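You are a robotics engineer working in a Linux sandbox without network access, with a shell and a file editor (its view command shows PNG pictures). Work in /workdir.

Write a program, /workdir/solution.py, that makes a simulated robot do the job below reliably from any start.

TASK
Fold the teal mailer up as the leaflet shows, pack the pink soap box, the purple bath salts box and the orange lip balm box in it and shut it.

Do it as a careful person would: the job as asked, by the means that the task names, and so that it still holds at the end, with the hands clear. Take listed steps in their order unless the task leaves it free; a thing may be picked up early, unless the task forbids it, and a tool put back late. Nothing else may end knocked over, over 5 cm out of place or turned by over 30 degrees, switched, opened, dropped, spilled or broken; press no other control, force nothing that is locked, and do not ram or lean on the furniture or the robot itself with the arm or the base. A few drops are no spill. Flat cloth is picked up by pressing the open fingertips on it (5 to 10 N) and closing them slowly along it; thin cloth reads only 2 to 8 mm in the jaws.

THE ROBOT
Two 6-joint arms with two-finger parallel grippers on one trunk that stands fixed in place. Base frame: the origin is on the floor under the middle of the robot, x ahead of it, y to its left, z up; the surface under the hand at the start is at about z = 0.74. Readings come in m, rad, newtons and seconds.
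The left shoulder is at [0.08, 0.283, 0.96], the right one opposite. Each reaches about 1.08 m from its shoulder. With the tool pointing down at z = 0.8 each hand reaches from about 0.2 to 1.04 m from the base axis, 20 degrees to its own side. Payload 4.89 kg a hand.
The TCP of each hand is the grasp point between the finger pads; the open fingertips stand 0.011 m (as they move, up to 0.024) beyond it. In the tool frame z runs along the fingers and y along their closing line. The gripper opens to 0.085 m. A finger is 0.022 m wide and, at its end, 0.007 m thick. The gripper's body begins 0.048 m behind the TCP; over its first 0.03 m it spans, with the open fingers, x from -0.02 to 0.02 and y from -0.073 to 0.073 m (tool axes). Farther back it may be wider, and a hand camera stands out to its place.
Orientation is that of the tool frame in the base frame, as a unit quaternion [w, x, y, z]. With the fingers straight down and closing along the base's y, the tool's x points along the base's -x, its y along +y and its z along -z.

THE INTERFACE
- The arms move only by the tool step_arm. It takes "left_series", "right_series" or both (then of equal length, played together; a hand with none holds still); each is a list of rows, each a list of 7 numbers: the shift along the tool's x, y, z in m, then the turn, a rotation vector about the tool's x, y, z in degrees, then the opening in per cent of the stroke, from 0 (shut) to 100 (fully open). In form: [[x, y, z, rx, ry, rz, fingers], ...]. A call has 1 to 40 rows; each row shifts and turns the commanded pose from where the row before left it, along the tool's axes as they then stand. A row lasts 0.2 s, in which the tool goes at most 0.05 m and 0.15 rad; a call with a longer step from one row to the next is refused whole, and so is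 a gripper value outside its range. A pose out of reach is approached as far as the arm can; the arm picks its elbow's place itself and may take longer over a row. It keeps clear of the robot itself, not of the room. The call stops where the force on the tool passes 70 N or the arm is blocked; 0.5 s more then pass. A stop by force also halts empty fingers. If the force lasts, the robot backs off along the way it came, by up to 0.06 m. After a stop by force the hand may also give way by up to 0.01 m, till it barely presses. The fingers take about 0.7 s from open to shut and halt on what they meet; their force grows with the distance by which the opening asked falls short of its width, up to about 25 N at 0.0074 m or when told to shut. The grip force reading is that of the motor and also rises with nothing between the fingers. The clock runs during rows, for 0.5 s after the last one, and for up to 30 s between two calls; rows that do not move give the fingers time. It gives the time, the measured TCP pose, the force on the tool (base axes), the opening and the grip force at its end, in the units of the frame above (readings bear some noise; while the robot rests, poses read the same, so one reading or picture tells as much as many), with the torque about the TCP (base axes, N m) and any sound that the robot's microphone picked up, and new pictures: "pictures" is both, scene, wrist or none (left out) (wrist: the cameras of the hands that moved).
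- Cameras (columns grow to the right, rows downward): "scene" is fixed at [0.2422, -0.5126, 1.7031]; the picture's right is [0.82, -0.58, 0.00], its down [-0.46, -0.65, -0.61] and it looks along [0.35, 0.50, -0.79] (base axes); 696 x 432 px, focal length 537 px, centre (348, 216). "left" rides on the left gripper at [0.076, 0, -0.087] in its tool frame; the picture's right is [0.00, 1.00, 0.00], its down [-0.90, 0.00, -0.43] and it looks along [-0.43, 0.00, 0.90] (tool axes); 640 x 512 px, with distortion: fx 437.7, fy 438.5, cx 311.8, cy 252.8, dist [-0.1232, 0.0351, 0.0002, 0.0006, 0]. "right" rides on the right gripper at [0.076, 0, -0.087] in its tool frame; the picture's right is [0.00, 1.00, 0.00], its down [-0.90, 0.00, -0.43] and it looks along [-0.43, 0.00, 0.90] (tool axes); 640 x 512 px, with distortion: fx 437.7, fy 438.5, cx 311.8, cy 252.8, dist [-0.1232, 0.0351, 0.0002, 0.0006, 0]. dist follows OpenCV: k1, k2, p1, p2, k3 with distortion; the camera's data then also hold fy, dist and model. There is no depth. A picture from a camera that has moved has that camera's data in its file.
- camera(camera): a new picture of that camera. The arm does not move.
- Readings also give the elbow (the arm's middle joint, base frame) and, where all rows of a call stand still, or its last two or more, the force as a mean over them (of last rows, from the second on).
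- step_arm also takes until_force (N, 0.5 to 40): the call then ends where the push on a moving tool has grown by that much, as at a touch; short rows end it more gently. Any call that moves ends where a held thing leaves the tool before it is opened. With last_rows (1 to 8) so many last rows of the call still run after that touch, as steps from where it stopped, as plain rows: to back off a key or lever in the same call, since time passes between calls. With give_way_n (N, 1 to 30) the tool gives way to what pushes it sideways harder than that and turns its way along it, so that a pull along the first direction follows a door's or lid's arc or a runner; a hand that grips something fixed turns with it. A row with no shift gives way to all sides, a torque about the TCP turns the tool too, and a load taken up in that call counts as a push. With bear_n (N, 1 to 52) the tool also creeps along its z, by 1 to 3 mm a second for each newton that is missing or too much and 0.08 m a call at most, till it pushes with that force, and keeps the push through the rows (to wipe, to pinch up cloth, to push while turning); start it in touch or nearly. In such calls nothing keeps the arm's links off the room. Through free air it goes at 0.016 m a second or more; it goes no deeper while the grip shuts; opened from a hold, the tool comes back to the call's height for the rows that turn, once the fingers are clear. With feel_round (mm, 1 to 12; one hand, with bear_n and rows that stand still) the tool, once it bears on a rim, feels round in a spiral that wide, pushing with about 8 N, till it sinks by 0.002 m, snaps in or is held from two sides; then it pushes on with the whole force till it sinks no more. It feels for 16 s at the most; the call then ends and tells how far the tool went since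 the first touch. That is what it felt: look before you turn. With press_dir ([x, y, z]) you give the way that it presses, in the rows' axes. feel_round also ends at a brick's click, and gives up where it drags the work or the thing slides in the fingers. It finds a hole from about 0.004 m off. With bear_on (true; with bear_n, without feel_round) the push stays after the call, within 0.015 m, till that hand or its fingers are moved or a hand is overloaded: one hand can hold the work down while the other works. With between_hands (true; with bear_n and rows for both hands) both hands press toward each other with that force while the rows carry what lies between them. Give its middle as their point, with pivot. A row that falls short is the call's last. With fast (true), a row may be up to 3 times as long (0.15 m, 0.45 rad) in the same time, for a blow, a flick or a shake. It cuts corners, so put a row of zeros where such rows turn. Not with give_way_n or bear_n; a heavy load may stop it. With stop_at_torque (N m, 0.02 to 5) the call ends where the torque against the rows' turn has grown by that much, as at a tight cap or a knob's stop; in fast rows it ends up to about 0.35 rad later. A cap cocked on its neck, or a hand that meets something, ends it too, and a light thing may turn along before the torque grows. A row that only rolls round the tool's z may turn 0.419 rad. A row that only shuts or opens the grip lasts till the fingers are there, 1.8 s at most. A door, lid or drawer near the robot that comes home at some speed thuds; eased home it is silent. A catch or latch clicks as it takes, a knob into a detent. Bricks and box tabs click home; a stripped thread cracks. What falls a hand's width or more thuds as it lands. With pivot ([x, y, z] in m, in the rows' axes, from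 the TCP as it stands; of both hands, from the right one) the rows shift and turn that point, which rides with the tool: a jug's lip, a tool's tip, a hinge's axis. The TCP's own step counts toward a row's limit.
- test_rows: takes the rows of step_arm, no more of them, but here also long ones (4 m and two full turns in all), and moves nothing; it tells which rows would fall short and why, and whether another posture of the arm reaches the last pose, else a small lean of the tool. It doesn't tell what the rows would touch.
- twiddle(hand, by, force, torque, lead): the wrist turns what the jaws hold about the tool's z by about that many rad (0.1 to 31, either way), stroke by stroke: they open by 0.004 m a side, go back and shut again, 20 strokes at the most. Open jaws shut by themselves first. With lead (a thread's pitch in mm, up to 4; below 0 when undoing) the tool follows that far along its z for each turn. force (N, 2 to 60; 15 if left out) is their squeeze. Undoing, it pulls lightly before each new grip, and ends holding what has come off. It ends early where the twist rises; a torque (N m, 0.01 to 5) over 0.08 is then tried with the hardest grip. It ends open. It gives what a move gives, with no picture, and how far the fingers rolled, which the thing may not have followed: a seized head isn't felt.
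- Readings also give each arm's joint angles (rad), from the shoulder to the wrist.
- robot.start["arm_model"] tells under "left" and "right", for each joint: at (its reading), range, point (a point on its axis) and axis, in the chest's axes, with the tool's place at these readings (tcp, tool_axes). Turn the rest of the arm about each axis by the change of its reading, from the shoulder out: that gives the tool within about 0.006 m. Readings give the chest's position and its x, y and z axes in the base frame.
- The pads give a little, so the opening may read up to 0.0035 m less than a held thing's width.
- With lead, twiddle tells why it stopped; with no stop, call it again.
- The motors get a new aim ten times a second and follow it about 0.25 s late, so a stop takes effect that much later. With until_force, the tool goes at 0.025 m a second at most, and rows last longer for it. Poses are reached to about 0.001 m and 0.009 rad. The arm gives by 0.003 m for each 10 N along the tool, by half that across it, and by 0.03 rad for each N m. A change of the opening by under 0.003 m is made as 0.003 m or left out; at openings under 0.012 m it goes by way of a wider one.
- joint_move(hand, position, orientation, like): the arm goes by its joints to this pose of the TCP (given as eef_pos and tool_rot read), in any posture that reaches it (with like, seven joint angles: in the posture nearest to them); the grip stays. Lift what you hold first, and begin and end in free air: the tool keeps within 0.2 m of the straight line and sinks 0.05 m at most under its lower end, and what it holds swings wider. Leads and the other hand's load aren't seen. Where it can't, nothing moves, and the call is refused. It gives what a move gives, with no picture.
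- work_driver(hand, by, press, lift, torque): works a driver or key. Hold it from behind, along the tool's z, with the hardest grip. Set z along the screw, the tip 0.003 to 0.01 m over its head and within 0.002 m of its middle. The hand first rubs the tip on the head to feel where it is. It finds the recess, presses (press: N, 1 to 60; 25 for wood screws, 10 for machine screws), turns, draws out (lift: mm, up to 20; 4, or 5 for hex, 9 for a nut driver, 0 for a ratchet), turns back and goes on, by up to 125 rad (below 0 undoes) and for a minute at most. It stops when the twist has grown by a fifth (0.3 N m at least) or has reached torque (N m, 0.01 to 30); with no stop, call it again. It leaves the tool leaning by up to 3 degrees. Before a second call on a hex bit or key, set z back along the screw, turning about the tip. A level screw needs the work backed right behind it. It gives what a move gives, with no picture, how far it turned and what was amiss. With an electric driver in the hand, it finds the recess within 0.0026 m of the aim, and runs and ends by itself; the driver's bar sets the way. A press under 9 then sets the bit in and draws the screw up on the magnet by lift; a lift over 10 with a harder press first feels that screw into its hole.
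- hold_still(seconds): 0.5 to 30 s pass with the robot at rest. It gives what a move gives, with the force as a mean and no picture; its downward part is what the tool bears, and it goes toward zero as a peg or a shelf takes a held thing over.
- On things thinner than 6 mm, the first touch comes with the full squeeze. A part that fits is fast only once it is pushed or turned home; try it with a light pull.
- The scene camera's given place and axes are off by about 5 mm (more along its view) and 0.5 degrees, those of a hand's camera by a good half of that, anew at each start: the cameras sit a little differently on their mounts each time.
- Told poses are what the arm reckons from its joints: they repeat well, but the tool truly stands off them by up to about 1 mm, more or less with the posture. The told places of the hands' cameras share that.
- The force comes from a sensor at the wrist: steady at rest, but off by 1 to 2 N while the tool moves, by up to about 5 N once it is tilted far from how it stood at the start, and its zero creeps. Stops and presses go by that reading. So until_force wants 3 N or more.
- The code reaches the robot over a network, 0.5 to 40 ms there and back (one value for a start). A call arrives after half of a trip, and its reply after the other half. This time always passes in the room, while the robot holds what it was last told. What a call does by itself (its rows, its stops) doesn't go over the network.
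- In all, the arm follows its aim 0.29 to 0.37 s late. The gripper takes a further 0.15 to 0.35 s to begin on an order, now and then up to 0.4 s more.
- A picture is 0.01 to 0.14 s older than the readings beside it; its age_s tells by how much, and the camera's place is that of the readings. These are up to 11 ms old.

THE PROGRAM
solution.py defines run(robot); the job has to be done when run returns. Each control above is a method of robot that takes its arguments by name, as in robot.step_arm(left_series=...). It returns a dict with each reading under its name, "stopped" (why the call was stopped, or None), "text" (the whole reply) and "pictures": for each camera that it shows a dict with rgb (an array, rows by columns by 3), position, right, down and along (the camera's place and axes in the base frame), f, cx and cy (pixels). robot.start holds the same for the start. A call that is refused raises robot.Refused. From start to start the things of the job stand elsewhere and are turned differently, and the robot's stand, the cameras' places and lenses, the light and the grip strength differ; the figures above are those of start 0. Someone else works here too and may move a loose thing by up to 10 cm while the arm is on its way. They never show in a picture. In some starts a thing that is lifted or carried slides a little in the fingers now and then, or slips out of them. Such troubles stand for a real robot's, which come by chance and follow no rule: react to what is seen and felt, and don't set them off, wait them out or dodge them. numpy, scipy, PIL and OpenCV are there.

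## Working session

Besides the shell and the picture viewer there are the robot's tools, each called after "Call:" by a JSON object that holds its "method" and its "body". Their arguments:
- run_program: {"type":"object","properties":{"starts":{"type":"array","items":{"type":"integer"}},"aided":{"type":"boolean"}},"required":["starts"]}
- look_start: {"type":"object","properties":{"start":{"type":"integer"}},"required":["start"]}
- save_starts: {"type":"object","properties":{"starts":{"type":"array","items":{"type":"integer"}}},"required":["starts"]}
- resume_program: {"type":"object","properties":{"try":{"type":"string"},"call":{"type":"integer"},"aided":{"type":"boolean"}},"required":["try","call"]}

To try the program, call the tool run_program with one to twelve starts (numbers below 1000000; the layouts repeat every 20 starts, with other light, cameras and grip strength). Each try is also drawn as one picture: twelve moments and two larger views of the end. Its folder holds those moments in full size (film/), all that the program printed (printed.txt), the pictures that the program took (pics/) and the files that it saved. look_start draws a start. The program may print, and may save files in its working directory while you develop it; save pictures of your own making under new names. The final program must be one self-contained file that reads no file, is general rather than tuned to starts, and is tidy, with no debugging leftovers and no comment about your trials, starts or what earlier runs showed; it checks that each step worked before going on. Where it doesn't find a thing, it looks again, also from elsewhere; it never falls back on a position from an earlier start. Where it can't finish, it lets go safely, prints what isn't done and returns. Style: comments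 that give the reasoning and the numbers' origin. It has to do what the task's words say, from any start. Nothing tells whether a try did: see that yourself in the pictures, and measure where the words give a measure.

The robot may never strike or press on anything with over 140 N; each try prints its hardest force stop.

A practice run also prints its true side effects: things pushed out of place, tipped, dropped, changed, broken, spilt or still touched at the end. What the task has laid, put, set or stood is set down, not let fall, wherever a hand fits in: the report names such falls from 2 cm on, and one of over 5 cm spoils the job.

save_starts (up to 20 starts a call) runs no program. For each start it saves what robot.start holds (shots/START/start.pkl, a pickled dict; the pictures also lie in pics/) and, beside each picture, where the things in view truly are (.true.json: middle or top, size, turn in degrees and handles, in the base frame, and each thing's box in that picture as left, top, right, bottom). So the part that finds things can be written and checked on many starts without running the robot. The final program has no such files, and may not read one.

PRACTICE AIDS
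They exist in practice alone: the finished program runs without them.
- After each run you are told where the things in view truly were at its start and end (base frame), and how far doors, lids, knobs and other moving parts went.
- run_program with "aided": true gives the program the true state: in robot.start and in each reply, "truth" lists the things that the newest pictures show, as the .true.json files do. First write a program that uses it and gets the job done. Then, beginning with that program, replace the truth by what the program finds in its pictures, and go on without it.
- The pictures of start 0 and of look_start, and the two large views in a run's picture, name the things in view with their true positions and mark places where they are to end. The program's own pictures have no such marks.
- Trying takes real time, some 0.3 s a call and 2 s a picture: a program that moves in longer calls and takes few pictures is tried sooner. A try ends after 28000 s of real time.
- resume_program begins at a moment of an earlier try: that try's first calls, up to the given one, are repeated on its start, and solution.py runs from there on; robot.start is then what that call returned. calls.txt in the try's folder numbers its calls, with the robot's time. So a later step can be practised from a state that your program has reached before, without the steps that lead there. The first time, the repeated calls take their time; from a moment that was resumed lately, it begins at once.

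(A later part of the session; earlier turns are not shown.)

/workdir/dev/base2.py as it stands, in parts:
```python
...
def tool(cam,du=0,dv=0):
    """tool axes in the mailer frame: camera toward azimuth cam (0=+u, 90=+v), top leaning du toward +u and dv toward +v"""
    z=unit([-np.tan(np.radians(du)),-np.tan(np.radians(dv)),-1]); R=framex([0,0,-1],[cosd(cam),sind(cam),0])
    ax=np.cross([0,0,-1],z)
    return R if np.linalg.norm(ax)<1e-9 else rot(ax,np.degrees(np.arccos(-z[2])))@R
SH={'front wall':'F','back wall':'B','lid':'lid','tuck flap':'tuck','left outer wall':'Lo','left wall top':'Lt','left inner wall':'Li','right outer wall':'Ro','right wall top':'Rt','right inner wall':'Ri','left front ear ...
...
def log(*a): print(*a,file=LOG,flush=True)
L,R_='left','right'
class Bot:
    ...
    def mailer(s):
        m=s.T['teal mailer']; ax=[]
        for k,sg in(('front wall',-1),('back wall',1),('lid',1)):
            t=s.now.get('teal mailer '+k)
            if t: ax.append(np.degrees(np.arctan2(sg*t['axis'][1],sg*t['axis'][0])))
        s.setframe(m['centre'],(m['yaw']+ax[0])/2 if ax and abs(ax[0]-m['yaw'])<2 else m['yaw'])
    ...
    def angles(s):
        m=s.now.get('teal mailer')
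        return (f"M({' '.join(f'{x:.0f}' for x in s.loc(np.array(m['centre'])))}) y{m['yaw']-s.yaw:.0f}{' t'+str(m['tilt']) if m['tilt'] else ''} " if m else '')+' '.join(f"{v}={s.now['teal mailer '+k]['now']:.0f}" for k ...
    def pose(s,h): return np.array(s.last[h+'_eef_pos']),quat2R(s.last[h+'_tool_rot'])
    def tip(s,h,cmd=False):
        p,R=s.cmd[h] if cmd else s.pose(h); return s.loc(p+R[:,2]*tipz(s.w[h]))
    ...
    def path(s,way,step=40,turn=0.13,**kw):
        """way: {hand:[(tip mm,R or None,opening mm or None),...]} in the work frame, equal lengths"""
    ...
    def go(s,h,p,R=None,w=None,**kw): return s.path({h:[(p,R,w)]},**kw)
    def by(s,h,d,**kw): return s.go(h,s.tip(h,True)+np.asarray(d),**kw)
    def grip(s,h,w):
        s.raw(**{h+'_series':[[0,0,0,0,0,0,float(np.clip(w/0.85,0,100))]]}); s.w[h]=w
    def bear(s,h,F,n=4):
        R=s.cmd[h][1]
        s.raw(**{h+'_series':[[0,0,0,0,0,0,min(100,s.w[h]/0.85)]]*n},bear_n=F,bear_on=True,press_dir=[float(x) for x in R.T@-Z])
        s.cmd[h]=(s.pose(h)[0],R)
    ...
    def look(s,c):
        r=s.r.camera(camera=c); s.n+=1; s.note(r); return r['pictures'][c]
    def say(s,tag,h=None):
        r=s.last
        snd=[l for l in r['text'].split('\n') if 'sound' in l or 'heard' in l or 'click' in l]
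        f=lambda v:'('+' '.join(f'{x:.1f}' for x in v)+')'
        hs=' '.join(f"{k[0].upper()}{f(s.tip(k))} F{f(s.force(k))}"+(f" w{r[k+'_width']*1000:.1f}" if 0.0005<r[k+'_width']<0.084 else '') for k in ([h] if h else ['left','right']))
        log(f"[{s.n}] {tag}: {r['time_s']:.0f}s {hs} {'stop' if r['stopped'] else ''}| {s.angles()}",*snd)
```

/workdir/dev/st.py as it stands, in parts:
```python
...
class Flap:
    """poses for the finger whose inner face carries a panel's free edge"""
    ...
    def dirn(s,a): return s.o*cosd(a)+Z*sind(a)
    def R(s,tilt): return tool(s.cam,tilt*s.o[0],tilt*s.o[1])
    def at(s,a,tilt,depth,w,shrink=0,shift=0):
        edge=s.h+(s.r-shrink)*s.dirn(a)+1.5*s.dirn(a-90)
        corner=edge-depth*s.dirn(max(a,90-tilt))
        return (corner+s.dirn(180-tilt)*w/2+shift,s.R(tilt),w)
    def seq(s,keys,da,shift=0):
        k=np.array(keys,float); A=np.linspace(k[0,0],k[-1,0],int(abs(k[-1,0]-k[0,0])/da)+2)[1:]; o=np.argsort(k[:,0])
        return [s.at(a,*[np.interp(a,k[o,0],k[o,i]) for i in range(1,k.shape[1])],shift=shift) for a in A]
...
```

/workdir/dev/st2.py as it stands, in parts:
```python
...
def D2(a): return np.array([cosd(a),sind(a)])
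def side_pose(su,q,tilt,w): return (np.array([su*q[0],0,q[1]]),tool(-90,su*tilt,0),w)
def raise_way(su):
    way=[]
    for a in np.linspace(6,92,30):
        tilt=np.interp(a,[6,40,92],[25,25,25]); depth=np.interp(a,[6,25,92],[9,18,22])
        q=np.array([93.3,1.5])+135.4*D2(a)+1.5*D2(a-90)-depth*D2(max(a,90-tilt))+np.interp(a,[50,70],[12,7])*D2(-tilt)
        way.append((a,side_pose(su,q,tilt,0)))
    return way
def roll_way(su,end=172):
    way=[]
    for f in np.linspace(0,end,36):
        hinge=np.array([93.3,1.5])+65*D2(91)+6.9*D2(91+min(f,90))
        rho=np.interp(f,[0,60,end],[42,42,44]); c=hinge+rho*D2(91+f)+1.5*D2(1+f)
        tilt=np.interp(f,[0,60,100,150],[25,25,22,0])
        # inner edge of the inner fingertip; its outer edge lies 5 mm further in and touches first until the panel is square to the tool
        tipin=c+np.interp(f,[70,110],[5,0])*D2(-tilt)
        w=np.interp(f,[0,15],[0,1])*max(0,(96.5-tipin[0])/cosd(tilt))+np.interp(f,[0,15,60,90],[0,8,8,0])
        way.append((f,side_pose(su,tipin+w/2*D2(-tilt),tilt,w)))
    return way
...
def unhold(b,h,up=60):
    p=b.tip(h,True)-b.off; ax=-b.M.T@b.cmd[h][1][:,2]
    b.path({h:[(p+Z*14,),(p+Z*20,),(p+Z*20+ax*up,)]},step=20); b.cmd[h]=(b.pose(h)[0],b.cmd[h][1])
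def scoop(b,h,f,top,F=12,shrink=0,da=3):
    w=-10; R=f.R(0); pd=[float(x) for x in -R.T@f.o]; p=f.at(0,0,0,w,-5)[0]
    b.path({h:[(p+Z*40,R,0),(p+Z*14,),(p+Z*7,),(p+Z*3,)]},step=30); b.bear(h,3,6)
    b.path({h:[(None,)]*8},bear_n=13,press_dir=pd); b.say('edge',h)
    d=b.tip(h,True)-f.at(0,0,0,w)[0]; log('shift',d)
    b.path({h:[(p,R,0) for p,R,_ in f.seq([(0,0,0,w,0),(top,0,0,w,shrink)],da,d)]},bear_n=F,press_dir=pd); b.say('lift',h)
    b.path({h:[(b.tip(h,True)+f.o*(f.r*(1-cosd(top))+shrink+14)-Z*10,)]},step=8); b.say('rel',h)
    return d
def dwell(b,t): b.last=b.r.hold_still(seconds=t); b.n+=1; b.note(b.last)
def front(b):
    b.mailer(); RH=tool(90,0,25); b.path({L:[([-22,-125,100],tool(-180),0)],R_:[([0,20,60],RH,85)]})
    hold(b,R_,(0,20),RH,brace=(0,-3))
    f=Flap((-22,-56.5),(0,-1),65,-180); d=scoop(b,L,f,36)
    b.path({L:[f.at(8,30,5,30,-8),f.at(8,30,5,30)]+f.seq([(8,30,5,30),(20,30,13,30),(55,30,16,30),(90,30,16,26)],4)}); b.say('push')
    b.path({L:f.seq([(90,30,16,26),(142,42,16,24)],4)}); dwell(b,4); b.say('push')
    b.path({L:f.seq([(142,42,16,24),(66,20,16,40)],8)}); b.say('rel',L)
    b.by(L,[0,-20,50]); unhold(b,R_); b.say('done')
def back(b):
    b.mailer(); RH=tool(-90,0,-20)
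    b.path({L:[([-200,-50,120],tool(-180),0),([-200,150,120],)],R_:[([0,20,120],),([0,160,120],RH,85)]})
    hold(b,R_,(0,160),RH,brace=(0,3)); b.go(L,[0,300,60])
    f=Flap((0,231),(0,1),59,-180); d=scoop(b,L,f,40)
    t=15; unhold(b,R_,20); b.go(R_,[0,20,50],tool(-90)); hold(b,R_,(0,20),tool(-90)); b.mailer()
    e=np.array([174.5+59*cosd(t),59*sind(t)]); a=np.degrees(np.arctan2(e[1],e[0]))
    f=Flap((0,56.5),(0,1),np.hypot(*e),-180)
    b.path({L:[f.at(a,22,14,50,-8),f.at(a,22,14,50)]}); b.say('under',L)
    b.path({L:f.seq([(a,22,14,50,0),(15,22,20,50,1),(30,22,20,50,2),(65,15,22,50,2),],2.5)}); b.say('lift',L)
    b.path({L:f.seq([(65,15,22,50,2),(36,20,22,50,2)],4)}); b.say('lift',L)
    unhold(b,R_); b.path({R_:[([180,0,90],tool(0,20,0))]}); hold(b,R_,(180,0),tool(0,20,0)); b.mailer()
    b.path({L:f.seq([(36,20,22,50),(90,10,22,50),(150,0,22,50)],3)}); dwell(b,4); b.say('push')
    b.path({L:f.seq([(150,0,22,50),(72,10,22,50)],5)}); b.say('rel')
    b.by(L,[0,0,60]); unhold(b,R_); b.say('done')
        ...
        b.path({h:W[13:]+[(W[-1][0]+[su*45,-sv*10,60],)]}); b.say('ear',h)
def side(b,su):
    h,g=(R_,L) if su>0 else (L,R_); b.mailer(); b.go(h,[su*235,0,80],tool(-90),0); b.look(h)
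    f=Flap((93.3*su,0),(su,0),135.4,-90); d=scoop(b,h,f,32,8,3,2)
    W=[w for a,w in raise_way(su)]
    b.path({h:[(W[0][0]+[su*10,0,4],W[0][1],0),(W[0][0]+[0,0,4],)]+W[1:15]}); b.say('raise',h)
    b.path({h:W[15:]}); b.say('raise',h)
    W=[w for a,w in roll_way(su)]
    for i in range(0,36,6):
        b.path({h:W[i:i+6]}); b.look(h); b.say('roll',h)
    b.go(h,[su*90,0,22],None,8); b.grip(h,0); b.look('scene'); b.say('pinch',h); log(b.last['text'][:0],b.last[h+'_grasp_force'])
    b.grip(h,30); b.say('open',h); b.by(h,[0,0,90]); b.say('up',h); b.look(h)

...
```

Call:
{"method": "resume_program", "body": {"try": "029_start19", "call": 108, "aided": true}}

```text
start 19: the program ran to its end; ended at 279 s after 28 calls; force stops 0; side effects: gift is still touched; picture: runs/030_start19/film.png
truly, at the start (base frame, m): teal mailer middle [0.442, 0.231, 0.741], turned -87.0 degrees; pink soap box middle [0.66, 0.445, 0.75], turned 78.0 degrees; teal mailer inside top [0.446, 0.232, 0.743], turned -87.0 degrees; purple bath salts box middle [0.641, 0.035, 0.749], turned -85.0 degrees; orange lip balm box middle [0.652, -0.165, 0.749], turned -42.0 degrees; teal mailer left lid wing middle [0.613, 0.347, 0.741], turned to 0.0 degrees (shut 90.0, open 0.0); teal mailer left back ear middle [0.523, 0.351, 0.741], turned to 0.0 degrees (shut 90.0, open 0.0); teal mailer right lid wing middle [0.625, 0.136, 0.741], turned to 0.0 degrees (shut 90.0, open 0.0); teal mailer right inner wall middle [0.454, 0.034, 0.741], turned to 0.0 degrees (shut 90.0, open 0.0); teal mailer right back ear middle [0.536, 0.121, 0.741], turned to 0.0 degrees (shut 90.0, open 0.0); teal mailer right wall top middle [0.452, 0.07, 0.741], turned to 0.0 degrees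 (shut 90.0, open 0.0); teal mailer left wall top middle [0.433, 0.393, 0.741], turned to 0.0 degrees (shut 90.0, open 0.0); teal mailer left inner wall middle [0.431, 0.428, 0.741], turned to 0.0 degrees (shut 90.0, open 0.0); teal mailer left outer wall middle [0.435, 0.357, 0.741], turned to -0.0 degrees (shut 90.0, open 0.0); teal mailer lid middle [0.619, 0.241, 0.741], turned to -0.0 degrees (shut 90.0, open 0.0); mailer leaflet middle [0.877, -0.288, 0.873], turned -89.0 degrees
truly, at the end (base frame, m): teal mailer middle [0.444, 0.075, 0.741], turned -88.0 degrees; pink soap box middle [0.66, 0.445, 0.75], turned 78.0 degrees; teal mailer inside top [0.448, 0.075, 0.743], turned -88.0 degrees; purple bath salts box middle [0.64, -0.08, 0.749], turned 0.0 degrees; teal mailer left front ear middle [0.398, 0.166, 0.779], turned to 82.1 degrees (shut 90.0, open 0.0); teal mailer left back ear middle [0.485, 0.171, 0.779], turned to 78.3 degrees (shut 90.0, open 0.0); teal mailer front wall middle [0.378, 0.072, 0.772], turned to 72.9 degrees (shut 90.0, open 0.0); teal mailer back wall middle [0.512, 0.077, 0.772], turned to 69.3 degrees (shut 90.0, open 0.0); teal mailer left outer wall middle [0.439, 0.201, 0.742], turned to 0.1 degrees (shut 90.0, open 0.0); teal mailer right lid wing middle [0.543, -0.028, 0.855], turned to 0.1 degrees (shut 90.0, open 0.0); teal mailer right front ear middle [0.405, -0.02, 0.779], turned to 82.5 degrees (shut 90.0, open 0.0); teal mailer right back ear middle [0.492, -0.02, 0.779], turned to 76.2 degrees (shut 90.0, open 0.0); teal mailer left wall top middle [0.438, 0.236, 0.742], turned to -0.1 degrees (shut 90.0, open 0.0); teal mailer lid middle [0.54, 0.078, 0.855], turned to 3.1 degrees (shut 90.0, open 0.0); teal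 mailer right outer wall middle [0.448, -0.051, 0.742], turned to 0.8 degrees (shut 90.0, open 0.0); teal mailer left lid wing middle [0.536, 0.184, 0.855], turned to 0.1 degrees (shut 90.0, open 0.0)
truly, parts that move: teal mailer left lid wing turns from 90 (shut) to 0 (open) degrees: 0 at the start, 0 to 0.1 on the way, 0.1 at the end; teal mailer left back ear turns from 90 (shut) to 0 (open) degrees: 0 at the start, 0 to 78.3 on the way, 78.3 at the end; teal mailer right lid wing turns from 90 (shut) to 0 (open) degrees: 0 at the start, 0 to 0.1 on the way, 0.1 at the end; teal mailer right inner wall turns from 90 (shut) to 0 (open) degrees: 0 at the start, -0.7 to 0.3 on the way, -0.7 at the end; teal mailer right back ear turns from 90 (shut) to 0 (open) degrees: 0 at the start, -1.2 to 138.7 on the way, 76.2 at the end; teal mailer right wall top turns from 90 (shut) to 0 (open) degrees: 0 at the start, -0.9 to 0 on the way, -0.9 at the end; teal mailer left wall top turns from 90 (shut) to 0 (open) degrees: 0 at the start, -0.1 to 0 on the way, -0.1 at the end; teal mailer left inner wall turns from 90 (shut) to 0 (open) degrees: 0 at the start, -0.1 to 0 on the way, -0.1 at the end
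```

```bash
/workdir/dev/L
```

```text
[6] edge: 247s R(232.5 1.0 -0.1) F(12.0 -1.1 6.1) | M(0 0 1) y-0 F=72 B=70 lid=3 LFe=82 RFe=82 LBe=78
shift [-1.6032  0.9124 -0.145 ]
[7] lift: 251s R(209.0 0.8 68.3) F(0.4 0.4 -1.0) | M(-1 0 1) y-0 F=72 B=70 LFe=82 RFe=82 LBe=78 RBe=78
[8] rel: 253s R(246.2 0.3 58.8) F(0.4 0.2 -0.7) | M(-1 0 1) y-0 F=72 B=70 lid=3 LFe=82 RFe=82 LBe=78
[9] raise: 257s R(188.6 -0.1 77.5) F(1.0 -0.7 -0.5) | M(-1 0 1) y-0 F=72 B=70 LFe=82 RFe=82 LBe=78 RBe=78
[10] raise: 261s R(97.2 -0.2 111.5) F(1.1 -0.3 -0.2) | M(-1 0 1) y-0 F=72 B=70 lid=3 LFe=82 RFe=82 LBe=78 RBe=78
[12] roll: 263s R(90.5 0.3 102.6) F(1.4 -0.9 0.4) w30.0 | M(-1 0 1) y-0 F=72 B=70 lid=3 LFe=82 RFe=82 LBe=78 RBe=78
[14] roll: 265s R(80.7 -0.2 82.4) F(0.8 -0.4 0.3) w51.6 | M(-1 1 1) y-0 F=72 B=70 lid=3 LFe=82 RFe=82 LBe=78 RBe=78
[16] roll: 267s R(72.2 -0.4 59.7) F(0.8 -0.3 0.0) w57.6 | M(-1 1 1) y-0 F=72 B=70 lid=3 LFe=82 RFe=82 LBe=78 RBe=78
[18] roll: 270s R(71.2 -0.1 42.5) F(0.5 -0.0 0.0) w53.7 | M(-1 1 1) y-0 F=72 B=70 LFe=82 RFe=82 LBe=78 RBe=78
[20] roll: 272s R(77.8 -0.1 30.9) F(0.7 1.2 0.6) w38.4 | M(-1 1 1) y-0 F=72 B=70 LFe=82 RFe=82 LBe=78 RBe=78
[22] roll: 273s R(88.0 1.5 25.6) F(2.7 3.3 6.4) w18.0 | M(-1 1 1) y-0 F=76 B=72 LFe=82 RFe=82 LBe=78 RBe=75
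[25] pinch: 276s R(90.4 1.7 26.6) F(1.7 2.2 12.3) | M(-1 1 1) y-0 F=75 B=71 lid=3 LFe=82 RFe=87 LBe=78 RBe=83
 35.2
[26] open: 278s R(90.3 1.6 28.3) F(0.1 -0.0 -0.2) w30.0 | M(-1 1 1) y-0 F=73 B=69 lid=3 LFe=82 RFe=82 LBe=78 RBe=76
[27] up: 279s R(89.8 -0.7 112.3) F(0.5 0.9 -0.7) w30.0 | M(-1 1 1) y-0 F=73 B=69 lid=3 LFe=82 RFe=82 LBe=78 RBe=76
```

```bash
cd /workdir; cat > dev/e.py <<'E'
def run(robot):
    b=Bot(robot); b.look('scene'); b.mailer(); b.off=np.zeros(3); h=R_
    b.go(h,[235,0,80],tool(-90),0); b.look(h); log([k[12:] for k in b.now])
    f=Flap((93.3,0),(1,0),135.4,-90)
    for F in (8,6):
        w=-10; R=f.R(0); pd=[float(x) for x in -R.T@f.o]; p=f.at(0,0,0,w,-4)[0]
        b.path({h:[(p+Z*40,R,0),(p+Z*14,),(p+Z*7,),(p+Z*3,)]},step=30); b.bear(h,3,6); b.say('table',h)
        b.path({h:[(None,)]*14},bear_n=F+1,press_dir=pd); b.say('edge',h); log({k:b.A[k] for k in('Ro','Rt','Ri')})
        d=b.tip(h,True)-f.at(0,0,0,w)[0]
        for a0,a1 in((0,2),(2,6),(6,12),(12,20),(20,30)):
            d=b.tip(h,True)-f.at(a0,0,0,w,a0/10)[0]; d[2]=0
            b.path({h:[(p,R,0) for p,R,_ in f.seq([(a0,0,0,w,a0/10),(a1,0,0,w,a1/10)],2,d)]},bear_n=F,press_dir=pd); b.say('lift',h)
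        b.path({h:[([250,0,50],)]}); b.say('rel',h); log({k:b.A[k] for k in('Ro','Rt','Ri')})
        if b.A['Ro']>3: break
E
cat dev/base2.py dev/st.py dev/st2.py dev/e.py > solution.py
```

```text
(no output)
```

Call:
{"method": "resume_program", "body": {"try": "029_start19", "call": 108, "aided": true}}

```text
start 19: the program ran to its end; ended at 271 s after 21 calls; force stops 0; side effects: gift is still touched; picture: runs/031_start19/film.png
truly, at the start (base frame, m): teal mailer middle [0.442, 0.231, 0.741], turned -87.0 degrees; pink soap box middle [0.66, 0.445, 0.75], turned 78.0 degrees; teal mailer inside top [0.446, 0.232, 0.743], turned -87.0 degrees; purple bath salts box middle [0.641, 0.035, 0.749], turned -85.0 degrees; orange lip balm box middle [0.652, -0.165, 0.749], turned -42.0 degrees; teal mailer left lid wing middle [0.613, 0.347, 0.741], turned to 0.0 degrees (shut 90.0, open 0.0); teal mailer left back ear middle [0.523, 0.351, 0.741], turned to 0.0 degrees (shut 90.0, open 0.0); teal mailer right lid wing middle [0.625, 0.136, 0.741], turned to 0.0 degrees (shut 90.0, open 0.0); teal mailer right inner wall middle [0.454, 0.034, 0.741], turned to 0.0 degrees (shut 90.0, open 0.0); teal mailer right back ear middle [0.536, 0.121, 0.741], turned to 0.0 degrees (shut 90.0, open 0.0); teal mailer right wall top middle [0.452, 0.07, 0.741], turned to 0.0 degrees (shut 90.0, open 0.0); teal mailer left wall top middle [0.433, 0.393, 0.741], turned to 0.0 degrees (shut 90.0, open 0.0); teal mailer left inner wall middle [0.431, 0.428, 0.741], turned to 0.0 degrees (shut 90.0, open 0.0); teal mailer left outer wall middle [0.435, 0.357, 0.741], turned to -0.0 degrees (shut 90.0, open 0.0); teal mailer lid middle [0.619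, 0.241, 0.741], turned to -0.0 degrees (shut 90.0, open 0.0); mailer leaflet middle [0.877, -0.288, 0.873], turned -89.0 degrees
truly, at the end (base frame, m): teal mailer middle [0.444, 0.075, 0.741], turned -88.0 degrees; pink soap box middle [0.66, 0.445, 0.75], turned 78.0 degrees; teal mailer inside top [0.448, 0.075, 0.743], turned -88.0 degrees; purple bath salts box middle [0.64, -0.08, 0.749], turned 0.0 degrees; orange lip balm box middle [0.652, -0.165, 0.749], turned -42.0 degrees; teal mailer left front ear middle [0.398, 0.166, 0.779], turned to 82.1 degrees (shut 90.0, open 0.0); teal mailer left back ear middle [0.484, 0.171, 0.779], turned to 78.3 degrees (shut 90.0, open 0.0); teal mailer front wall middle [0.377, 0.072, 0.772], turned to 71.7 degrees (shut 90.0, open 0.0); teal mailer back wall middle [0.511, 0.077, 0.772], turned to 70.0 degrees (shut 90.0, open 0.0); teal mailer left outer wall middle [0.439, 0.201, 0.742], turned to 0.1 degrees (shut 90.0, open 0.0); teal mailer right inner wall middle [0.45, -0.122, 0.742], turned to -0.7 degrees (shut 90.0, open 0.0); teal mailer right wall top middle [0.449, -0.087, 0.742], turned to -0.7 degrees (shut 90.0, open 0.0); teal mailer left wall top middle [0.438, 0.236, 0.742], turned to -0.1 degrees (shut 90.0, open 0.0); teal mailer lid middle [0.538, 0.078, 0.855], turned to 3.1 degrees (shut 90.0, open 0.0); teal mailer right front ear middle [0.404, -0.02, 0.779], turned to 82.5 degrees (shut 90.0, open 0.0); teal mailer left lid wing middle [0.534, 0.184, 0.855], turned to 0.1 degrees (shut 90.0, open 0.0)
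truly, parts that move: teal mailer left lid wing turns from 90 (shut) to 0 (open) degrees: 0 at the start, 0 to 0.1 on the way, 0.1 at the end; teal mailer left back ear turns from 90 (shut) to 0 (open) degrees: 0 at the start, 0 to 78.3 on the way, 78.3 at the end; teal mailer right lid wing turns from 90 (shut) to 0 (open) degrees: 0 at the start, 0 to 0.1 on the way, 0.1 at the end; teal mailer right inner wall turns from 90 (shut) to 0 (open) degrees: 0 at the start, -0.7 to 10.2 on the way, -0.7 at the end; teal mailer right back ear turns from 90 (shut) to 0 (open) degrees: 0 at the start, 0 to 78.3 on the way, 78.3 at the end; teal mailer right wall top turns from 90 (shut) to 0 (open) degrees: 0 at the start, -0.7 to 10.8 on the way, -0.7 at the end; teal mailer left wall top turns from 90 (shut) to 0 (open) degrees: 0 at the start, -0.1 to 0 on the way, -0.1 at the end; teal mailer left inner wall turns from 90 (shut) to 0 (open) degrees: 0 at the start, 0 to 0 on the way, 0 at the end
```

```bash
/workdir/dev/L | sed 's/F=7. B=7.//; s/LFe=82//; s/RFe=82//; s/[LR]Be=78//g'
```

```text
['', 'x', 'inside', 'salts box', 'alm box', 'left front ear', 'left back ear', 'front wall', 'back wall', 'left outer wall', 'right inner wall', 'left wall top', 'right wall top', 'lid', 'right front ear', 'left lid wing']
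[5] table: 245s R(238.5 1.1 -0.3) F(0.9 -0.8 4.1) | M(0 0 1) y-0  lid=3   
[6] edge: 249s R(233.0 1.1 -0.1) F(9.1 0.7 5.3) | M(0 0 1) y-0  lid=3   
{'Ro': 0.0, 'Rt': -0.3, 'Ri': 0.3}
[7] lift: 250s R(232.9 1.0 3.3) F(6.0 2.0 -0.4) | M(0 0 1) y-0  lid=3   
[8] lift: 251s R(231.3 0.8 14.4) F(6.2 2.0 -0.3) | M(-1 0 1) y-0  lid=3 Rt=5 Ri=5   
[9] lift: 252s R(228.2 0.7 27.4) F(6.3 1.9 0.2) | M(-1 0 1) y-0  lid=3 Ro=3 Rt=9 Ri=9   
[10] lift: 254s R(222.4 0.6 46.0) F(3.6 -1.3 -0.3) | M(-1 0 1) y-0  lid=3 Ro=10 Rt=11 Ri=10   
[11] lift: 256s R(211.0 0.6 66.6) F(0.4 0.2 -0.5) | M(-1 0 1) y-0     
[12] rel: 257s R(250.5 -0.8 49.9) F(-0.3 0.0 -0.1) | M(-1 0 1) y-0  lid=3   
{'Ro': 0.8, 'Rt': 0.3, 'Ri': 0.5}
[14] table: 260s R(238.6 -0.1 -0.0) F(-0.2 1.1 2.2) | M(-1 0 1) y-0  lid=3   
[15] edge: 263s R(233.2 0.3 -0.2) F(6.4 -0.7 3.5) | M(-1 0 1) y-0  lid=3   
{'Ro': 0.7, 'Rt': 0.3, 'Ri': 0.5}
[16] lift: 264s R(233.1 0.1 3.3) F(6.2 -0.1 -0.5) | M(-1 0 1) y-0  lid=3 Ro=2   
[17] lift: 266s R(231.8 0.1 14.2) F(5.4 -0.4 -1.0) | M(-1 0 1) y-0  lid=3 Ro=3 Rt=4 Ri=4   
[18] lift: 267s R(229.3 0.1 27.9) F(3.9 -0.2 -0.2) | M(-1 0 1) y-0  lid=3 Ro=7 Rt=7 Ri=6   
[19] lift: 269s R(223.6 0.2 46.1) F(3.2 -0.1 -0.4) | M(-1 0 1) y-0  lid=3 Ro=12 Rt=9 Ri=8   
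[20] lift: 270s R(210.3 -0.4 66.2) F(0.9 -0.4 -0.7) | M(-1 1 1) y-0     
[21] rel: 272s R(250.4 -0.3 50.4) F(-0.3 -0.3 -0.4) | M(-1 1 1) y-0  lid=3   
{'Ro': 0.7, 'Rt': -0.7, 'Ri': -0.7}
```

```bash
cd /workdir
python3 - <<'E'
s=open('dev/st2.py').read()
a=s.index('def scoop'); b=s.index('def dwell')
s=s[:a]+'''def scoop(b,h,f,legs):
    R=f.R(0); pd=[float(x) for x in -R.T@f.o]
    at=lambda a:f.h+f.r*f.dirn(a)+1.5*f.dirn(a+90)-3*Z+5*f.o
    p=at(0)+4*f.o
    b.path({h:[(p+Z*40,R,0),(p+Z*14,),(p+Z*7,),(p+Z*3,)]},step=30); b.bear(h,3,6)
    b.path({h:[(None,)]*(8 if legs[0][1]>10 else 14)},bear_n=legs[0][1]+1,press_dir=pd); b.say('edge',h)
    a0=0
    for a1,F in legs:
        d=(b.tip(h,True)-at(a0))*[1,1,0]; log('shift',d)
        b.path({h:[(at(a)+d,) for a in np.linspace(a0,a1,int((a1-a0)/3)+1)[1:]]},bear_n=F,press_dir=pd); b.say('lift',h); a0=a1
    b.path({h:[(at(a)+d+f.o*(a0-a)*0.2,) for a in np.linspace(a0,5,9)[1:]]}); b.say('rel',h)
'''+s[b:]
s=s.replace("d=scoop(b,L,f,36)","scoop(b,L,f,[(42,12)])").replace("d=scoop(b,L,f,40)","scoop(b,L,f,[(42,12)])")
s=s.replace("f=Flap((93.3*su,0),(su,0),135.4,-90); d=scoop(b,h,f,32,8,3,2)","f=Flap((161.7*su,0),(su,0),67,-90); scoop(b,h,f,[(15,8),(35,12),(54,12)])")
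s=s.replace("b.path({h:W[i:i+6]}); b.look(h); b.say('roll',h)","b.path({h:W[i:i+6]}); b.say('roll',h)")
open('dev/st2.py','w').write(s)
s=open('dev/base2.py').read()
s=s.replace("for k,v in SH.items() if 'teal mailer '+k in s.now and abs(s.now['teal mailer '+k]['now'])>1.5)","for k,v in SH.items() if 'teal mailer '+k in s.now and s.fresh(v))")
s=s.replace("    def pose(s,h)","    shown={}\n    def fresh(s,v):\n        if abs(s.A[v]-s.shown.get(v,0))<1.5: return False\n        s.shown[v]=s.A[v]; return True\n    def pose(s,h)")
open('dev/base2.py','w').write(s)
E
cat > dev/e.py <<'E'
def run(robot):
    b=Bot(robot); b.look('scene'); b.mailer(); b.off=np.zeros(3)
    side(b,1)
E
cat dev/base2.py dev/st.py dev/st2.py dev/e.py > solution.py
```

```text
(no output)
```

Call:
{"method": "resume_program", "body": {"try": "029_start19", "call": 108, "aided": true}}

```text
start 19: the program ran to its end; ended at 283 s after 24 calls; force stops 0; side effects: gift is still touched; picture: runs/032_start19/film.png
truly, at the start (base frame, m): teal mailer middle [0.442, 0.231, 0.741], turned -87.0 degrees; pink soap box middle [0.66, 0.445, 0.75], turned 78.0 degrees; teal mailer inside top [0.446, 0.232, 0.743], turned -87.0 degrees; purple bath salts box middle [0.641, 0.035, 0.749], turned -85.0 degrees; orange lip balm box middle [0.652, -0.165, 0.749], turned -42.0 degrees; teal mailer left lid wing middle [0.613, 0.347, 0.741], turned to 0.0 degrees (shut 90.0, open 0.0); teal mailer left back ear middle [0.523, 0.351, 0.741], turned to 0.0 degrees (shut 90.0, open 0.0); teal mailer right lid wing middle [0.625, 0.136, 0.741], turned to 0.0 degrees (shut 90.0, open 0.0); teal mailer right inner wall middle [0.454, 0.034, 0.741], turned to 0.0 degrees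 (shut 90.0, open 0.0); teal mailer right back ear middle [0.536, 0.121, 0.741], turned to 0.0 degrees (shut 90.0, open 0.0); teal mailer right wall top middle [0.452, 0.07, 0.741], turned to 0.0 degrees (shut 90.0, open 0.0); teal mailer left wall top middle [0.433, 0.393, 0.741], turned to 0.0 degrees (shut 90.0, open 0.0); teal mailer left inner wall middle [0.431, 0.428, 0.741], turned to 0.0 degrees (shut 90.0, open 0.0); teal mailer left outer wall middle [0.435, 0.357, 0.741], turned to -0.0 degrees (shut 90.0, open 0.0); teal mailer lid middle [0.619, 0.241, 0.741], turned to -0.0 degrees (shut 90.0, open 0.0); mailer leaflet middle [0.877, -0.288, 0.873], turned -89.0 degrees
truly, at the end (base frame, m): teal mailer middle [0.444, 0.075, 0.741], turned -88.0 degrees; pink soap box middle [0.66, 0.445, 0.75], turned 78.0 degrees; teal mailer inside top [0.448, 0.075, 0.743], turned -88.0 degrees; teal mailer left front ear middle [0.399, 0.166, 0.779], turned to 82.1 degrees (shut 90.0, open 0.0); teal mailer left back ear middle [0.485, 0.171, 0.78], turned to 78.3 degrees (shut 90.0, open 0.0); teal mailer front wall middle [0.378, 0.072, 0.772], turned to 73.0 degrees (shut 90.0, open 0.0); teal mailer back wall middle [0.512, 0.077, 0.772], turned to 68.4 degrees (shut 90.0, open 0.0); teal mailer left outer wall middle [0.439, 0.201, 0.742], turned to 0.1 degrees (shut 90.0, open 0.0); teal mailer right lid wing middle [0.545, -0.028, 0.854], turned to 0.1 degrees (shut 90.0, open 0.0); teal mailer right front ear middle [0.405, -0.021, 0.779], turned to 79.8 degrees (shut 90.0, open 0.0); teal mailer right back ear middle [0.492, -0.019, 0.78], turned to 78.3 degrees (shut 90.0, open 0.0); teal mailer left wall top middle [0.438, 0.236, 0.742], turned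 to -0.1 degrees (shut 90.0, open 0.0); teal mailer lid middle [0.541, 0.078, 0.854], turned to 3.1 degrees (shut 90.0, open 0.0); teal mailer right outer wall middle [0.448, -0.051, 0.741], turned to -0.0 degrees (shut 90.0, open 0.0); teal mailer left lid wing middle [0.538, 0.184, 0.854], turned to 0.1 degrees (shut 90.0, open 0.0); teal mailer right wall top middle [0.449, -0.087, 0.742], turned to 2.0 degrees (shut 90.0, open 0.0)
truly, parts that move: teal mailer left lid wing turns from 90 (shut) to 0 (open) degrees: 0 at the start, 0 to 0.1 on the way, 0.1 at the end; teal mailer left back ear turns from 90 (shut) to 0 (open) degrees: 0 at the start, 0 to 78.3 on the way, 78.3 at the end; teal mailer right lid wing turns from 90 (shut) to 0 (open) degrees: 0 at the start, 0 to 0.1 on the way, 0.1 at the end; teal mailer right inner wall turns from 90 (shut) to 0 (open) degrees: 0 at the start, 0 to 36.6 on the way, 12.3 at the end; teal mailer right back ear turns from 90 (shut) to 0 (open) degrees: 0 at the start, 0 to 84.6 on the way, 78.3 at the end; teal mailer right wall top turns from 90 (shut) to 0 (open) degrees: 0 at the start, -0.4 to 17.3 on the way, 2 at the end; teal mailer left wall top turns from 90 (shut) to 0 (open) degrees: 0 at the start, -0.1 to 0 on the way, -0.1 at the end; teal mailer left inner wall turns from 90 (shut) to 0 (open) degrees: 0 at the start, 0 to 0 on the way, 0 at the end
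```

```bash
/workdir/dev/L
```

```text
[6] edge: 249s R(233.0 1.1 -0.1) F(9.1 0.7 5.3) | M(0 0 1) y-0 F=72 B=70 lid=3 LFe=82 RFe=82 LBe=78
shift [-1.0998  0.9936 -0.    ]
[7] lift: 250s R(230.7 1.0 16.2) F(5.9 2.3 0.0) | M(-1 0 1) y-0 Rt=7 Ri=7 RBe=78
shift [-0.6345  0.8761 -0.    ]
[8] lift: 252s R(221.1 0.9 38.2) F(5.8 1.4 1.0) | M(-1 0 1) y-0 Rt=16 Ri=18
shift [ 0.1594  0.732  -0.    ]
[9] lift: 254s R(206.4 1.0 53.3) F(3.3 1.2 0.4) | M(-1 0 1) y-0 Ri=37
[10] rel: 256s R(243.4 -0.0 5.4) F(0.1 0.4 -0.4) | M(-1 0 1) y-0 Rt=2 Ri=12
[11] raise: 260s R(188.0 -0.4 77.3) F(1.1 -0.5 -0.5) | M(-1 0 1) y-0 
[12] raise: 264s R(96.8 -0.6 111.0) F(1.2 -0.5 0.2) | M(-1 0 1) y-0 
[13] roll: 266s R(90.4 -0.3 101.6) F(0.7 -0.5 0.1) w30.0 | M(-1 0 1) y-0 
[14] roll: 268s R(80.3 -0.3 81.9) F(1.1 -0.3 0.2) w51.6 | M(-1 0 1) y-0 
[15] roll: 270s R(71.2 -0.3 59.3) F(0.7 -0.3 0.4) w57.6 | M(-1 1 1) y-0 
[16] roll: 273s R(70.3 0.0 42.1) F(0.6 -0.6 -0.2) w53.7 | M(-1 1 1) y-0 
[17] roll: 274s R(76.5 0.1 30.8) F(0.4 1.7 1.0) w38.4 | M(-1 1 1) y-0 
[18] roll: 276s R(87.6 1.4 26.4) F(3.8 3.4 11.5) w18.3 | M(-1 1 1) y-0 F=76 RFe=80 RBe=76
[21] pinch: 279s R(89.1 2.0 27.0) F(1.5 4.0 12.7) | M(-1 1 1) y-0 RFe=88 RBe=85
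 34.6
[22] open: 282s R(89.7 0.7 29.8) F(-0.1 0.1 -0.4) w30.0 | M(-1 1 1) y-0 F=73 B=68 RFe=80 RBe=78
[23] up: 283s R(89.1 -0.5 112.0) F(0.1 0.3 -0.7) w30.0 | M(-1 1 1) y-0 
```

```bash
cd /workdir; python3 - <<'E'
s=open('dev/st2.py').read()
a=s.index('def raise_way'); b=s.index('def roll_way')
s=s[:a]+'''def raise_way(su):
    way=[]
    for a in np.linspace(12,92,28):
        tilt=25; depth=np.interp(a,[12,25,92],[24,27,22])
        q=np.array([93.3,1.5])+131*D2(a)+1.5*D2(a-90)-depth*D2(max(a,90-tilt))+np.interp(a,[50,70],[11,7])*D2(-tilt)
        way.append((a,side_pose(su,q,tilt,0)))
    return way
'''+s[b:]
s=s.replace("[(W[0][0]+[su*10,0,4],W[0][1],0),(W[0][0]+[0,0,4],)]+W[1:15]}); b.say('raise',h)","[([su*242,0,5],W[0][1],0),([su*235,0,5],),([su*230,0,5],),([su*225,0,5],)]}); b.say('under',h)\n    for i in (0,5,10): b.path({h:W[i:i+5]}); b.say('raise',h)")
s=s.replace("def side(b,su):\n    h,g=(R_,L) if su>0 else (L,R_); b.mailer(); b.go(h,[su*235,0,80],tool(-90),0); b.look(h)\n    f=Flap((161.7*su,0),(su,0),67,-90); scoop(b,h,f,[(15,8),(35,12),(54,12)])","def side(b,su,sc=True):\n    h,g=(R_,L) if su>0 else (L,R_); b.mailer()\n    if sc: b.go(h,[su*235,0,80],tool(-90),0); b.look(h); f=Flap((161.7*su,0),(su,0),67,-90); scoop(b,h,f,[(15,8),(35,12),(54,12)])")
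open('dev/st2.py','w').write(s)
E
cat > dev/e.py <<'E'
def run(robot):
    b=Bot(robot); b.look('scene'); b.mailer(); b.off=np.zeros(3)
    side(b,1,False)
E
cat dev/base2.py dev/st.py dev/st2.py dev/e.py > solution.py
```

```text
(no output)
```

Call:
{"method": "resume_program", "body": {"try": "032_start19", "call": 118, "aided": true}}

```text
start 19: the program ran to its end; ended at 284 s after 19 calls; force stops 0; side effects: gift is still touched; picture: runs/033_start19/film.png
truly, at the start (base frame, m): teal mailer middle [0.442, 0.231, 0.741], turned -87.0 degrees; pink soap box middle [0.66, 0.445, 0.75], turned 78.0 degrees; teal mailer inside top [0.446, 0.232, 0.743], turned -87.0 degrees; purple bath salts box middle [0.641, 0.035, 0.749], turned -85.0 degrees; orange lip balm box middle [0.652, -0.165, 0.749], turned -42.0 degrees; teal mailer left lid wing middle [0.613, 0.347, 0.741], turned to 0.0 degrees (shut 90.0, open 0.0); teal mailer left back ear middle [0.523, 0.351, 0.741], turned to 0.0 degrees (shut 90.0, open 0.0); teal mailer right lid wing middle [0.625, 0.136, 0.741], turned to 0.0 degrees (shut 90.0, open 0.0); teal mailer right inner wall middle [0.454, 0.034, 0.741], turned to 0.0 degrees (shut 90.0, open 0.0); teal mailer right back ear middle [0.536, 0.121, 0.741], turned to 0.0 degrees (shut 90.0, open 0.0); teal mailer right wall top middle [0.452, 0.07, 0.741], turned to 0.0 degrees (shut 90.0, open 0.0); teal mailer left wall top middle [0.433, 0.393, 0.741], turned to 0.0 degrees (shut 90.0, open 0.0); teal mailer left inner wall middle [0.431, 0.428, 0.741], turned to 0.0 degrees (shut 90.0, open 0.0); teal mailer left outer wall middle [0.435, 0.357, 0.741], turned to -0.0 degrees (shut 90.0, open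 0.0); teal mailer lid middle [0.619, 0.241, 0.741], turned to -0.0 degrees (shut 90.0, open 0.0); mailer leaflet middle [0.877, -0.288, 0.873], turned -89.0 degrees
truly, at the end (base frame, m): teal mailer middle [0.445, 0.074, 0.741], turned -88.0 degrees; pink soap box middle [0.66, 0.445, 0.75], turned 78.0 degrees; teal mailer inside top [0.449, 0.074, 0.743], turned -88.0 degrees; purple bath salts box middle [0.64, -0.08, 0.749], turned 0.0 degrees; teal mailer right inner wall middle [0.449, -0.042, 0.823], turned to 65.2 degrees (shut 90.0, open 0.0); teal mailer left front ear middle [0.4, 0.165, 0.779], turned to 82.0 degrees (shut 90.0, open 0.0); teal mailer left back ear middle [0.485, 0.17, 0.779], turned to 78.1 degrees (shut 90.0, open 0.0); teal mailer front wall middle [0.379, 0.071, 0.772], turned to 72.5 degrees (shut 90.0, open 0.0); teal mailer back wall middle [0.512, 0.076, 0.772], turned to 70.8 degrees (shut 90.0, open 0.0); teal mailer left outer wall middle [0.441, 0.199, 0.742], turned to 0.1 degrees (shut 90.0, open 0.0); teal mailer right wall top middle [0.45, -0.062, 0.795], turned to 13.8 degrees (shut 90.0, open 0.0); teal mailer right lid wing middle [0.542, -0.029, 0.856], turned to 0.1 degrees (shut 90.0, open 0.0); teal mailer right front ear middle [0.406, -0.021, 0.779], turned to 82.5 degrees (shut 90.0, open 0.0); teal mailer right back ear middle [0.492, -0.02, 0.779], turned to 78.3 degrees (shut 90.0, open 0.0); teal mailer right outer wall middle [0.449, -0.04, 0.767], turned to 51.4 degrees (shut 90.0, open 0.0); teal mailer left wall top middle [0.439, 0.235, 0.742], turned to -0.1 degrees (shut 90.0, open 0.0)
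truly, parts that move: teal mailer left lid wing turns from 90 (shut) to 0 (open) degrees: 0 at the start, 0 to 0.1 on the way, 0.1 at the end; teal mailer left back ear turns from 90 (shut) to 0 (open) degrees: 0 at the start, 0 to 78.3 on the way, 78.1 at the end; teal mailer right lid wing turns from 90 (shut) to 0 (open) degrees: 0 at the start, 0 to 0.1 on the way, 0.1 at the end; teal mailer right inner wall turns from 90 (shut) to 0 (open) degrees: 0 at the start, 0 to 114.6 on the way, 65.2 at the end; teal mailer right back ear turns from 90 (shut) to 0 (open) degrees: 0 at the start, 0 to 102 on the way, 78.3 at the end; teal mailer right wall top turns from 90 (shut) to 0 (open) degrees: 0 at the start, -0.4 to 29.9 on the way, 13.8 at the end; teal mailer left wall top turns from 90 (shut) to 0 (open) degrees: 0 at the start, -0.1 to 0 on the way, -0.1 at the end; teal mailer left inner wall turns from 90 (shut) to 0 (open) degrees: 0 at the start, 0 to 0 on the way, 0 at the end
```

```bash
/workdir/dev/L
```

```text
[2] under: 258s R(231.4 0.6 7.3) F(21.8 -0.7 5.1) | M(-1 1 1) y-0 F=72 B=70 lid=3 Rt=2 Ri=15 LFe=82 RFe=82 LBe=78
[3] raise: 260s R(212.0 -0.1 24.2) F(2.6 0.0 -0.3) | M(-5 1 1) y-0 Ro=5 Rt=10 Ri=25 RBe=78
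[4] raise: 261s R(194.8 0.1 54.1) F(1.5 -0.4 -0.6) | M(-5 1 1) y-0 Ro=16 Rt=13 Ri=28
[5] raise: 263s R(171.4 0.1 79.9) F(2.1 -0.5 -0.4) | M(-5 1 1) y-0 Ro=32
[6] raise: 266s R(97.5 0.1 108.1) F(1.8 -0.9 0.8) | M(-5 1 1) y-0 Ro=74 Ri=26 RBe=83
[7] roll: 268s R(90.3 0.7 103.6) F(1.9 -0.1 0.7) w30.0 | M(-5 1 1) y-0 Ro=85 Rt=11 Ri=24 RFe=88 RBe=88
[8] roll: 271s R(80.3 0.2 83.8) F(1.9 -0.4 1.8) w51.9 | M(-5 1 1) y-0 Ro=93 Rt=17 Ri=33 RFe=98 RBe=98
[9] roll: 273s R(72.2 0.5 61.8) F(1.1 0.7 2.7) w55.2 | M(-5 1 1) y-0 Ro=94 Rt=24 Ri=63 RFe=103 RBe=102
[10] roll: 274s R(70.0 -0.1 44.3) F(1.1 -0.5 1.4) w55.2 | M(-5 1 1) y-0 Ro=92 Ri=92 RFe=96 RBe=96
[11] roll: 276s R(74.1 0.7 35.4) F(-6.1 -2.3 10.6) w39.9 | M(-4 1 1) y-0 Ro=90 Ri=115 RFe=89 RBe=89
OFF 12 right 14 ['head pan, tilt: [0.192, 0.915]']
[12] roll: 278s R(77.7 1.4 33.4) F(-25.8 -2.0 23.5) w34.5 | M(0 2 1) y-0 Rt=28
OFF 13 right 15 ['head pan, tilt: [0.192, 0.915]']
[15] pinch: 280s R(79.4 1.8 33.1) F(-29.5 -2.7 24.5) w33.9 | M(1 2 1) y-0 Rt=30
 39.2
[16] open: 282s R(78.4 1.6 34.4) F(-1.7 2.3 1.4) w35.1 | M(1 2 1) y-0 Ri=112
left-the-tool 17 stopped in row 3 (right hand): the held 
[18] up: 284s R(89.5 -0.6 112.6) F(-0.2 0.5 -0.8) w30.0 | M(1 2 1) y-0 Ro=51 Rt=14 Ri=65 RFe=82 RBe=78
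```

```bash
cd /workdir
cat > dev/e.py <<'E'
def earhold(b,g,su):
    u=su*97.5; R=tool(-90+90*su,0,-3)
    b.path({g:[([u*0.7,-10,130],R,56),([u,0,100],),([u,0,72],),([u,0,68],)]}); b.bear(g,14); b.say('on ears',g)
    z=b.tip(g)[2]
    for w0,w1 in((56,44),(44,32),(32,20)):
        W=[]
        for w in np.arange(w0-4,w1-1,-4): W+=[([u,0,z-12*((56-w)/36)**1.2],None,w),(None,)]
        b.path({g:W}); b.say('closing',g)
    b.bear(g,25); b.say('held',g)
def run(robot):
    b=Bot(robot); b.look('scene'); b.mailer(); b.off=np.zeros(3); su=1; h=R_; g=L
    W=[w for a,w in raise_way(su)]
    b.path({h:[([su*242,0,5],W[0][1],0),([su*235,0,5],),([su*230,0,8],),([su*225,0,12],),([su*220,0,17],)]+W[3:]}); b.say('raise',h)
    unhold(b,g,100); b.mailer(); earhold(b,g,-su)
    W=[w for a,w in roll_way(su)]
    for i in range(0,36,6):
        b.path({h:W[i:i+6]}); b.say('roll',h)
    b.go(h,[su*90,0,22],None,8); b.grip(h,0); b.look('scene'); b.say('pinch',h); log(b.last[h+'_grasp_force'])
    b.grip(h,30); b.say('open',h); b.by(h,[0,0,90]); b.by(g,[0,0,50]); b.say('up'); b.look(h)
E
cat dev/base2.py dev/st.py dev/st2.py dev/e.py > solution.py
```

```text
(no output)
```

Call:
{"method": "resume_program", "body": {"try": "032_start19", "call": 118, "aided": true}}

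```text
start 19: the program ran to its end; ended at 320 s after 22 calls; force stops 0; side effects: none; picture: runs/034_start19/film.png
truly, at the start (base frame, m): teal mailer middle [0.442, 0.231, 0.741], turned -87.0 degrees; pink soap box middle [0.66, 0.445, 0.75], turned 78.0 degrees; teal mailer inside top [0.446, 0.232, 0.743], turned -87.0 degrees; purple bath salts box middle [0.641, 0.035, 0.749], turned -85.0 degrees; orange lip balm box middle [0.652, -0.165, 0.749], turned -42.0 degrees; teal mailer left lid wing middle [0.613, 0.347, 0.741], turned to 0.0 degrees (shut 90.0, open 0.0); teal mailer left back ear middle [0.523, 0.351, 0.741], turned to 0.0 degrees (shut 90.0, open 0.0); teal mailer right lid wing middle [0.625, 0.136, 0.741], turned to 0.0 degrees (shut 90.0, open 0.0); teal mailer right inner wall middle [0.454, 0.034, 0.741], turned to 0.0 degrees (shut 90.0, open 0.0); teal mailer right back ear middle [0.536, 0.121, 0.741], turned to 0.0 degrees (shut 90.0, open 0.0); teal mailer right wall top middle [0.452, 0.07, 0.741], turned to 0.0 degrees (shut 90.0, open 0.0); teal mailer left wall top middle [0.433, 0.393, 0.741], turned to 0.0 degrees (shut 90.0, open 0.0); teal mailer left inner wall middle [0.431, 0.428, 0.741], turned to 0.0 degrees (shut 90.0, open 0.0); teal mailer left outer wall middle [0.435, 0.357, 0.741], turned to -0.0 degrees (shut 90.0, open 0.0); teal mailer lid middle [0.619, 0.241, 0.741], turned to -0.0 degrees (shut 90.0, open 0.0); mailer leaflet middle [0.877, -0.288, 0.873], turned -89.0 degrees
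truly, at the end (base frame, m): teal mailer middle [0.451, 0.197, 0.741], turned -91.0 degrees; teal mailer inside top [0.455, 0.197, 0.743], turned -91.0 degrees; purple bath salts box middle [0.64, -0.08, 0.749], turned 0.0 degrees; orange lip balm box middle [0.652, -0.165, 0.749], turned -42.0 degrees; teal mailer left front ear middle [0.416, 0.291, 0.777], turned to 82.2 degrees (shut 90.0, open 0.0); teal mailer left back ear middle [0.493, 0.291, 0.778], turned to 78.3 degrees (shut 90.0, open 0.0); teal mailer left lid wing middle [0.539, 0.301, 0.858], turned to -1.1 degrees (shut 90.0, open 0.0); teal mailer right lid wing middle [0.534, 0.089, 0.858], turned to 0.1 degrees (shut 90.0, open 0.0); teal mailer right front ear middle [0.412, 0.104, 0.777], turned to 82.5 degrees (shut 90.0, open 0.0); teal mailer right back ear middle [0.489, 0.101, 0.778], turned to 78.3 degrees (shut 90.0, open 0.0); teal mailer left outer wall middle [0.454, 0.323, 0.742], turned to 0.2 degrees (shut 90.0, open 0.0); teal mailer left wall top middle [0.455, 0.359, 0.742], turned to 0.0 degrees (shut 90.0, open 0.0); teal mailer lid middle [0.537, 0.195, 0.858], turned to -1.1 degrees (shut 90.0, open 0.0); teal mailer right outer wall middle [0.449, 0.071, 0.746], turned to 8.5 degrees (shut 90.0, open 0.0); teal mailer front wall middle [0.389, 0.198, 0.773], turned to 79.5 degrees (shut 90.0, open 0.0); teal mailer back wall middle [0.515, 0.195, 0.773], turned to 76.6 degrees (shut 90.0, open 0.0)
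truly, parts that move: teal mailer left lid wing turns from 90 (shut) to 0 (open) degrees: 0 at the start, -1.1 to 0.1 on the way, -1.1 at the end; teal mailer left back ear turns from 90 (shut) to 0 (open) degrees: 0 at the start, 0 to 78.8 on the way, 78.3 at the end; teal mailer right lid wing turns from 90 (shut) to 0 (open) degrees: 0 at the start, 0 to 0.1 on the way, 0.1 at the end; teal mailer right inner wall turns from 90 (shut) to 0 (open) degrees: 0 at the start, 0 to 48.3 on the way, 24.2 at the end; teal mailer right back ear turns from 90 (shut) to 0 (open) degrees: 0 at the start, 0 to 89.3 on the way, 78.3 at the end; teal mailer right wall top turns from 90 (shut) to 0 (open) degrees: 0 at the start, 0 to 17.6 on the way, 6.4 at the end; teal mailer left wall top turns from 90 (shut) to 0 (open) degrees: 0 at the start, -0.1 to 0 on the way, 0 at the end; teal mailer left inner wall turns from 90 (shut) to 0 (open) degrees: 0 at the start, 0 to 0 on the way, -0 at the end
```

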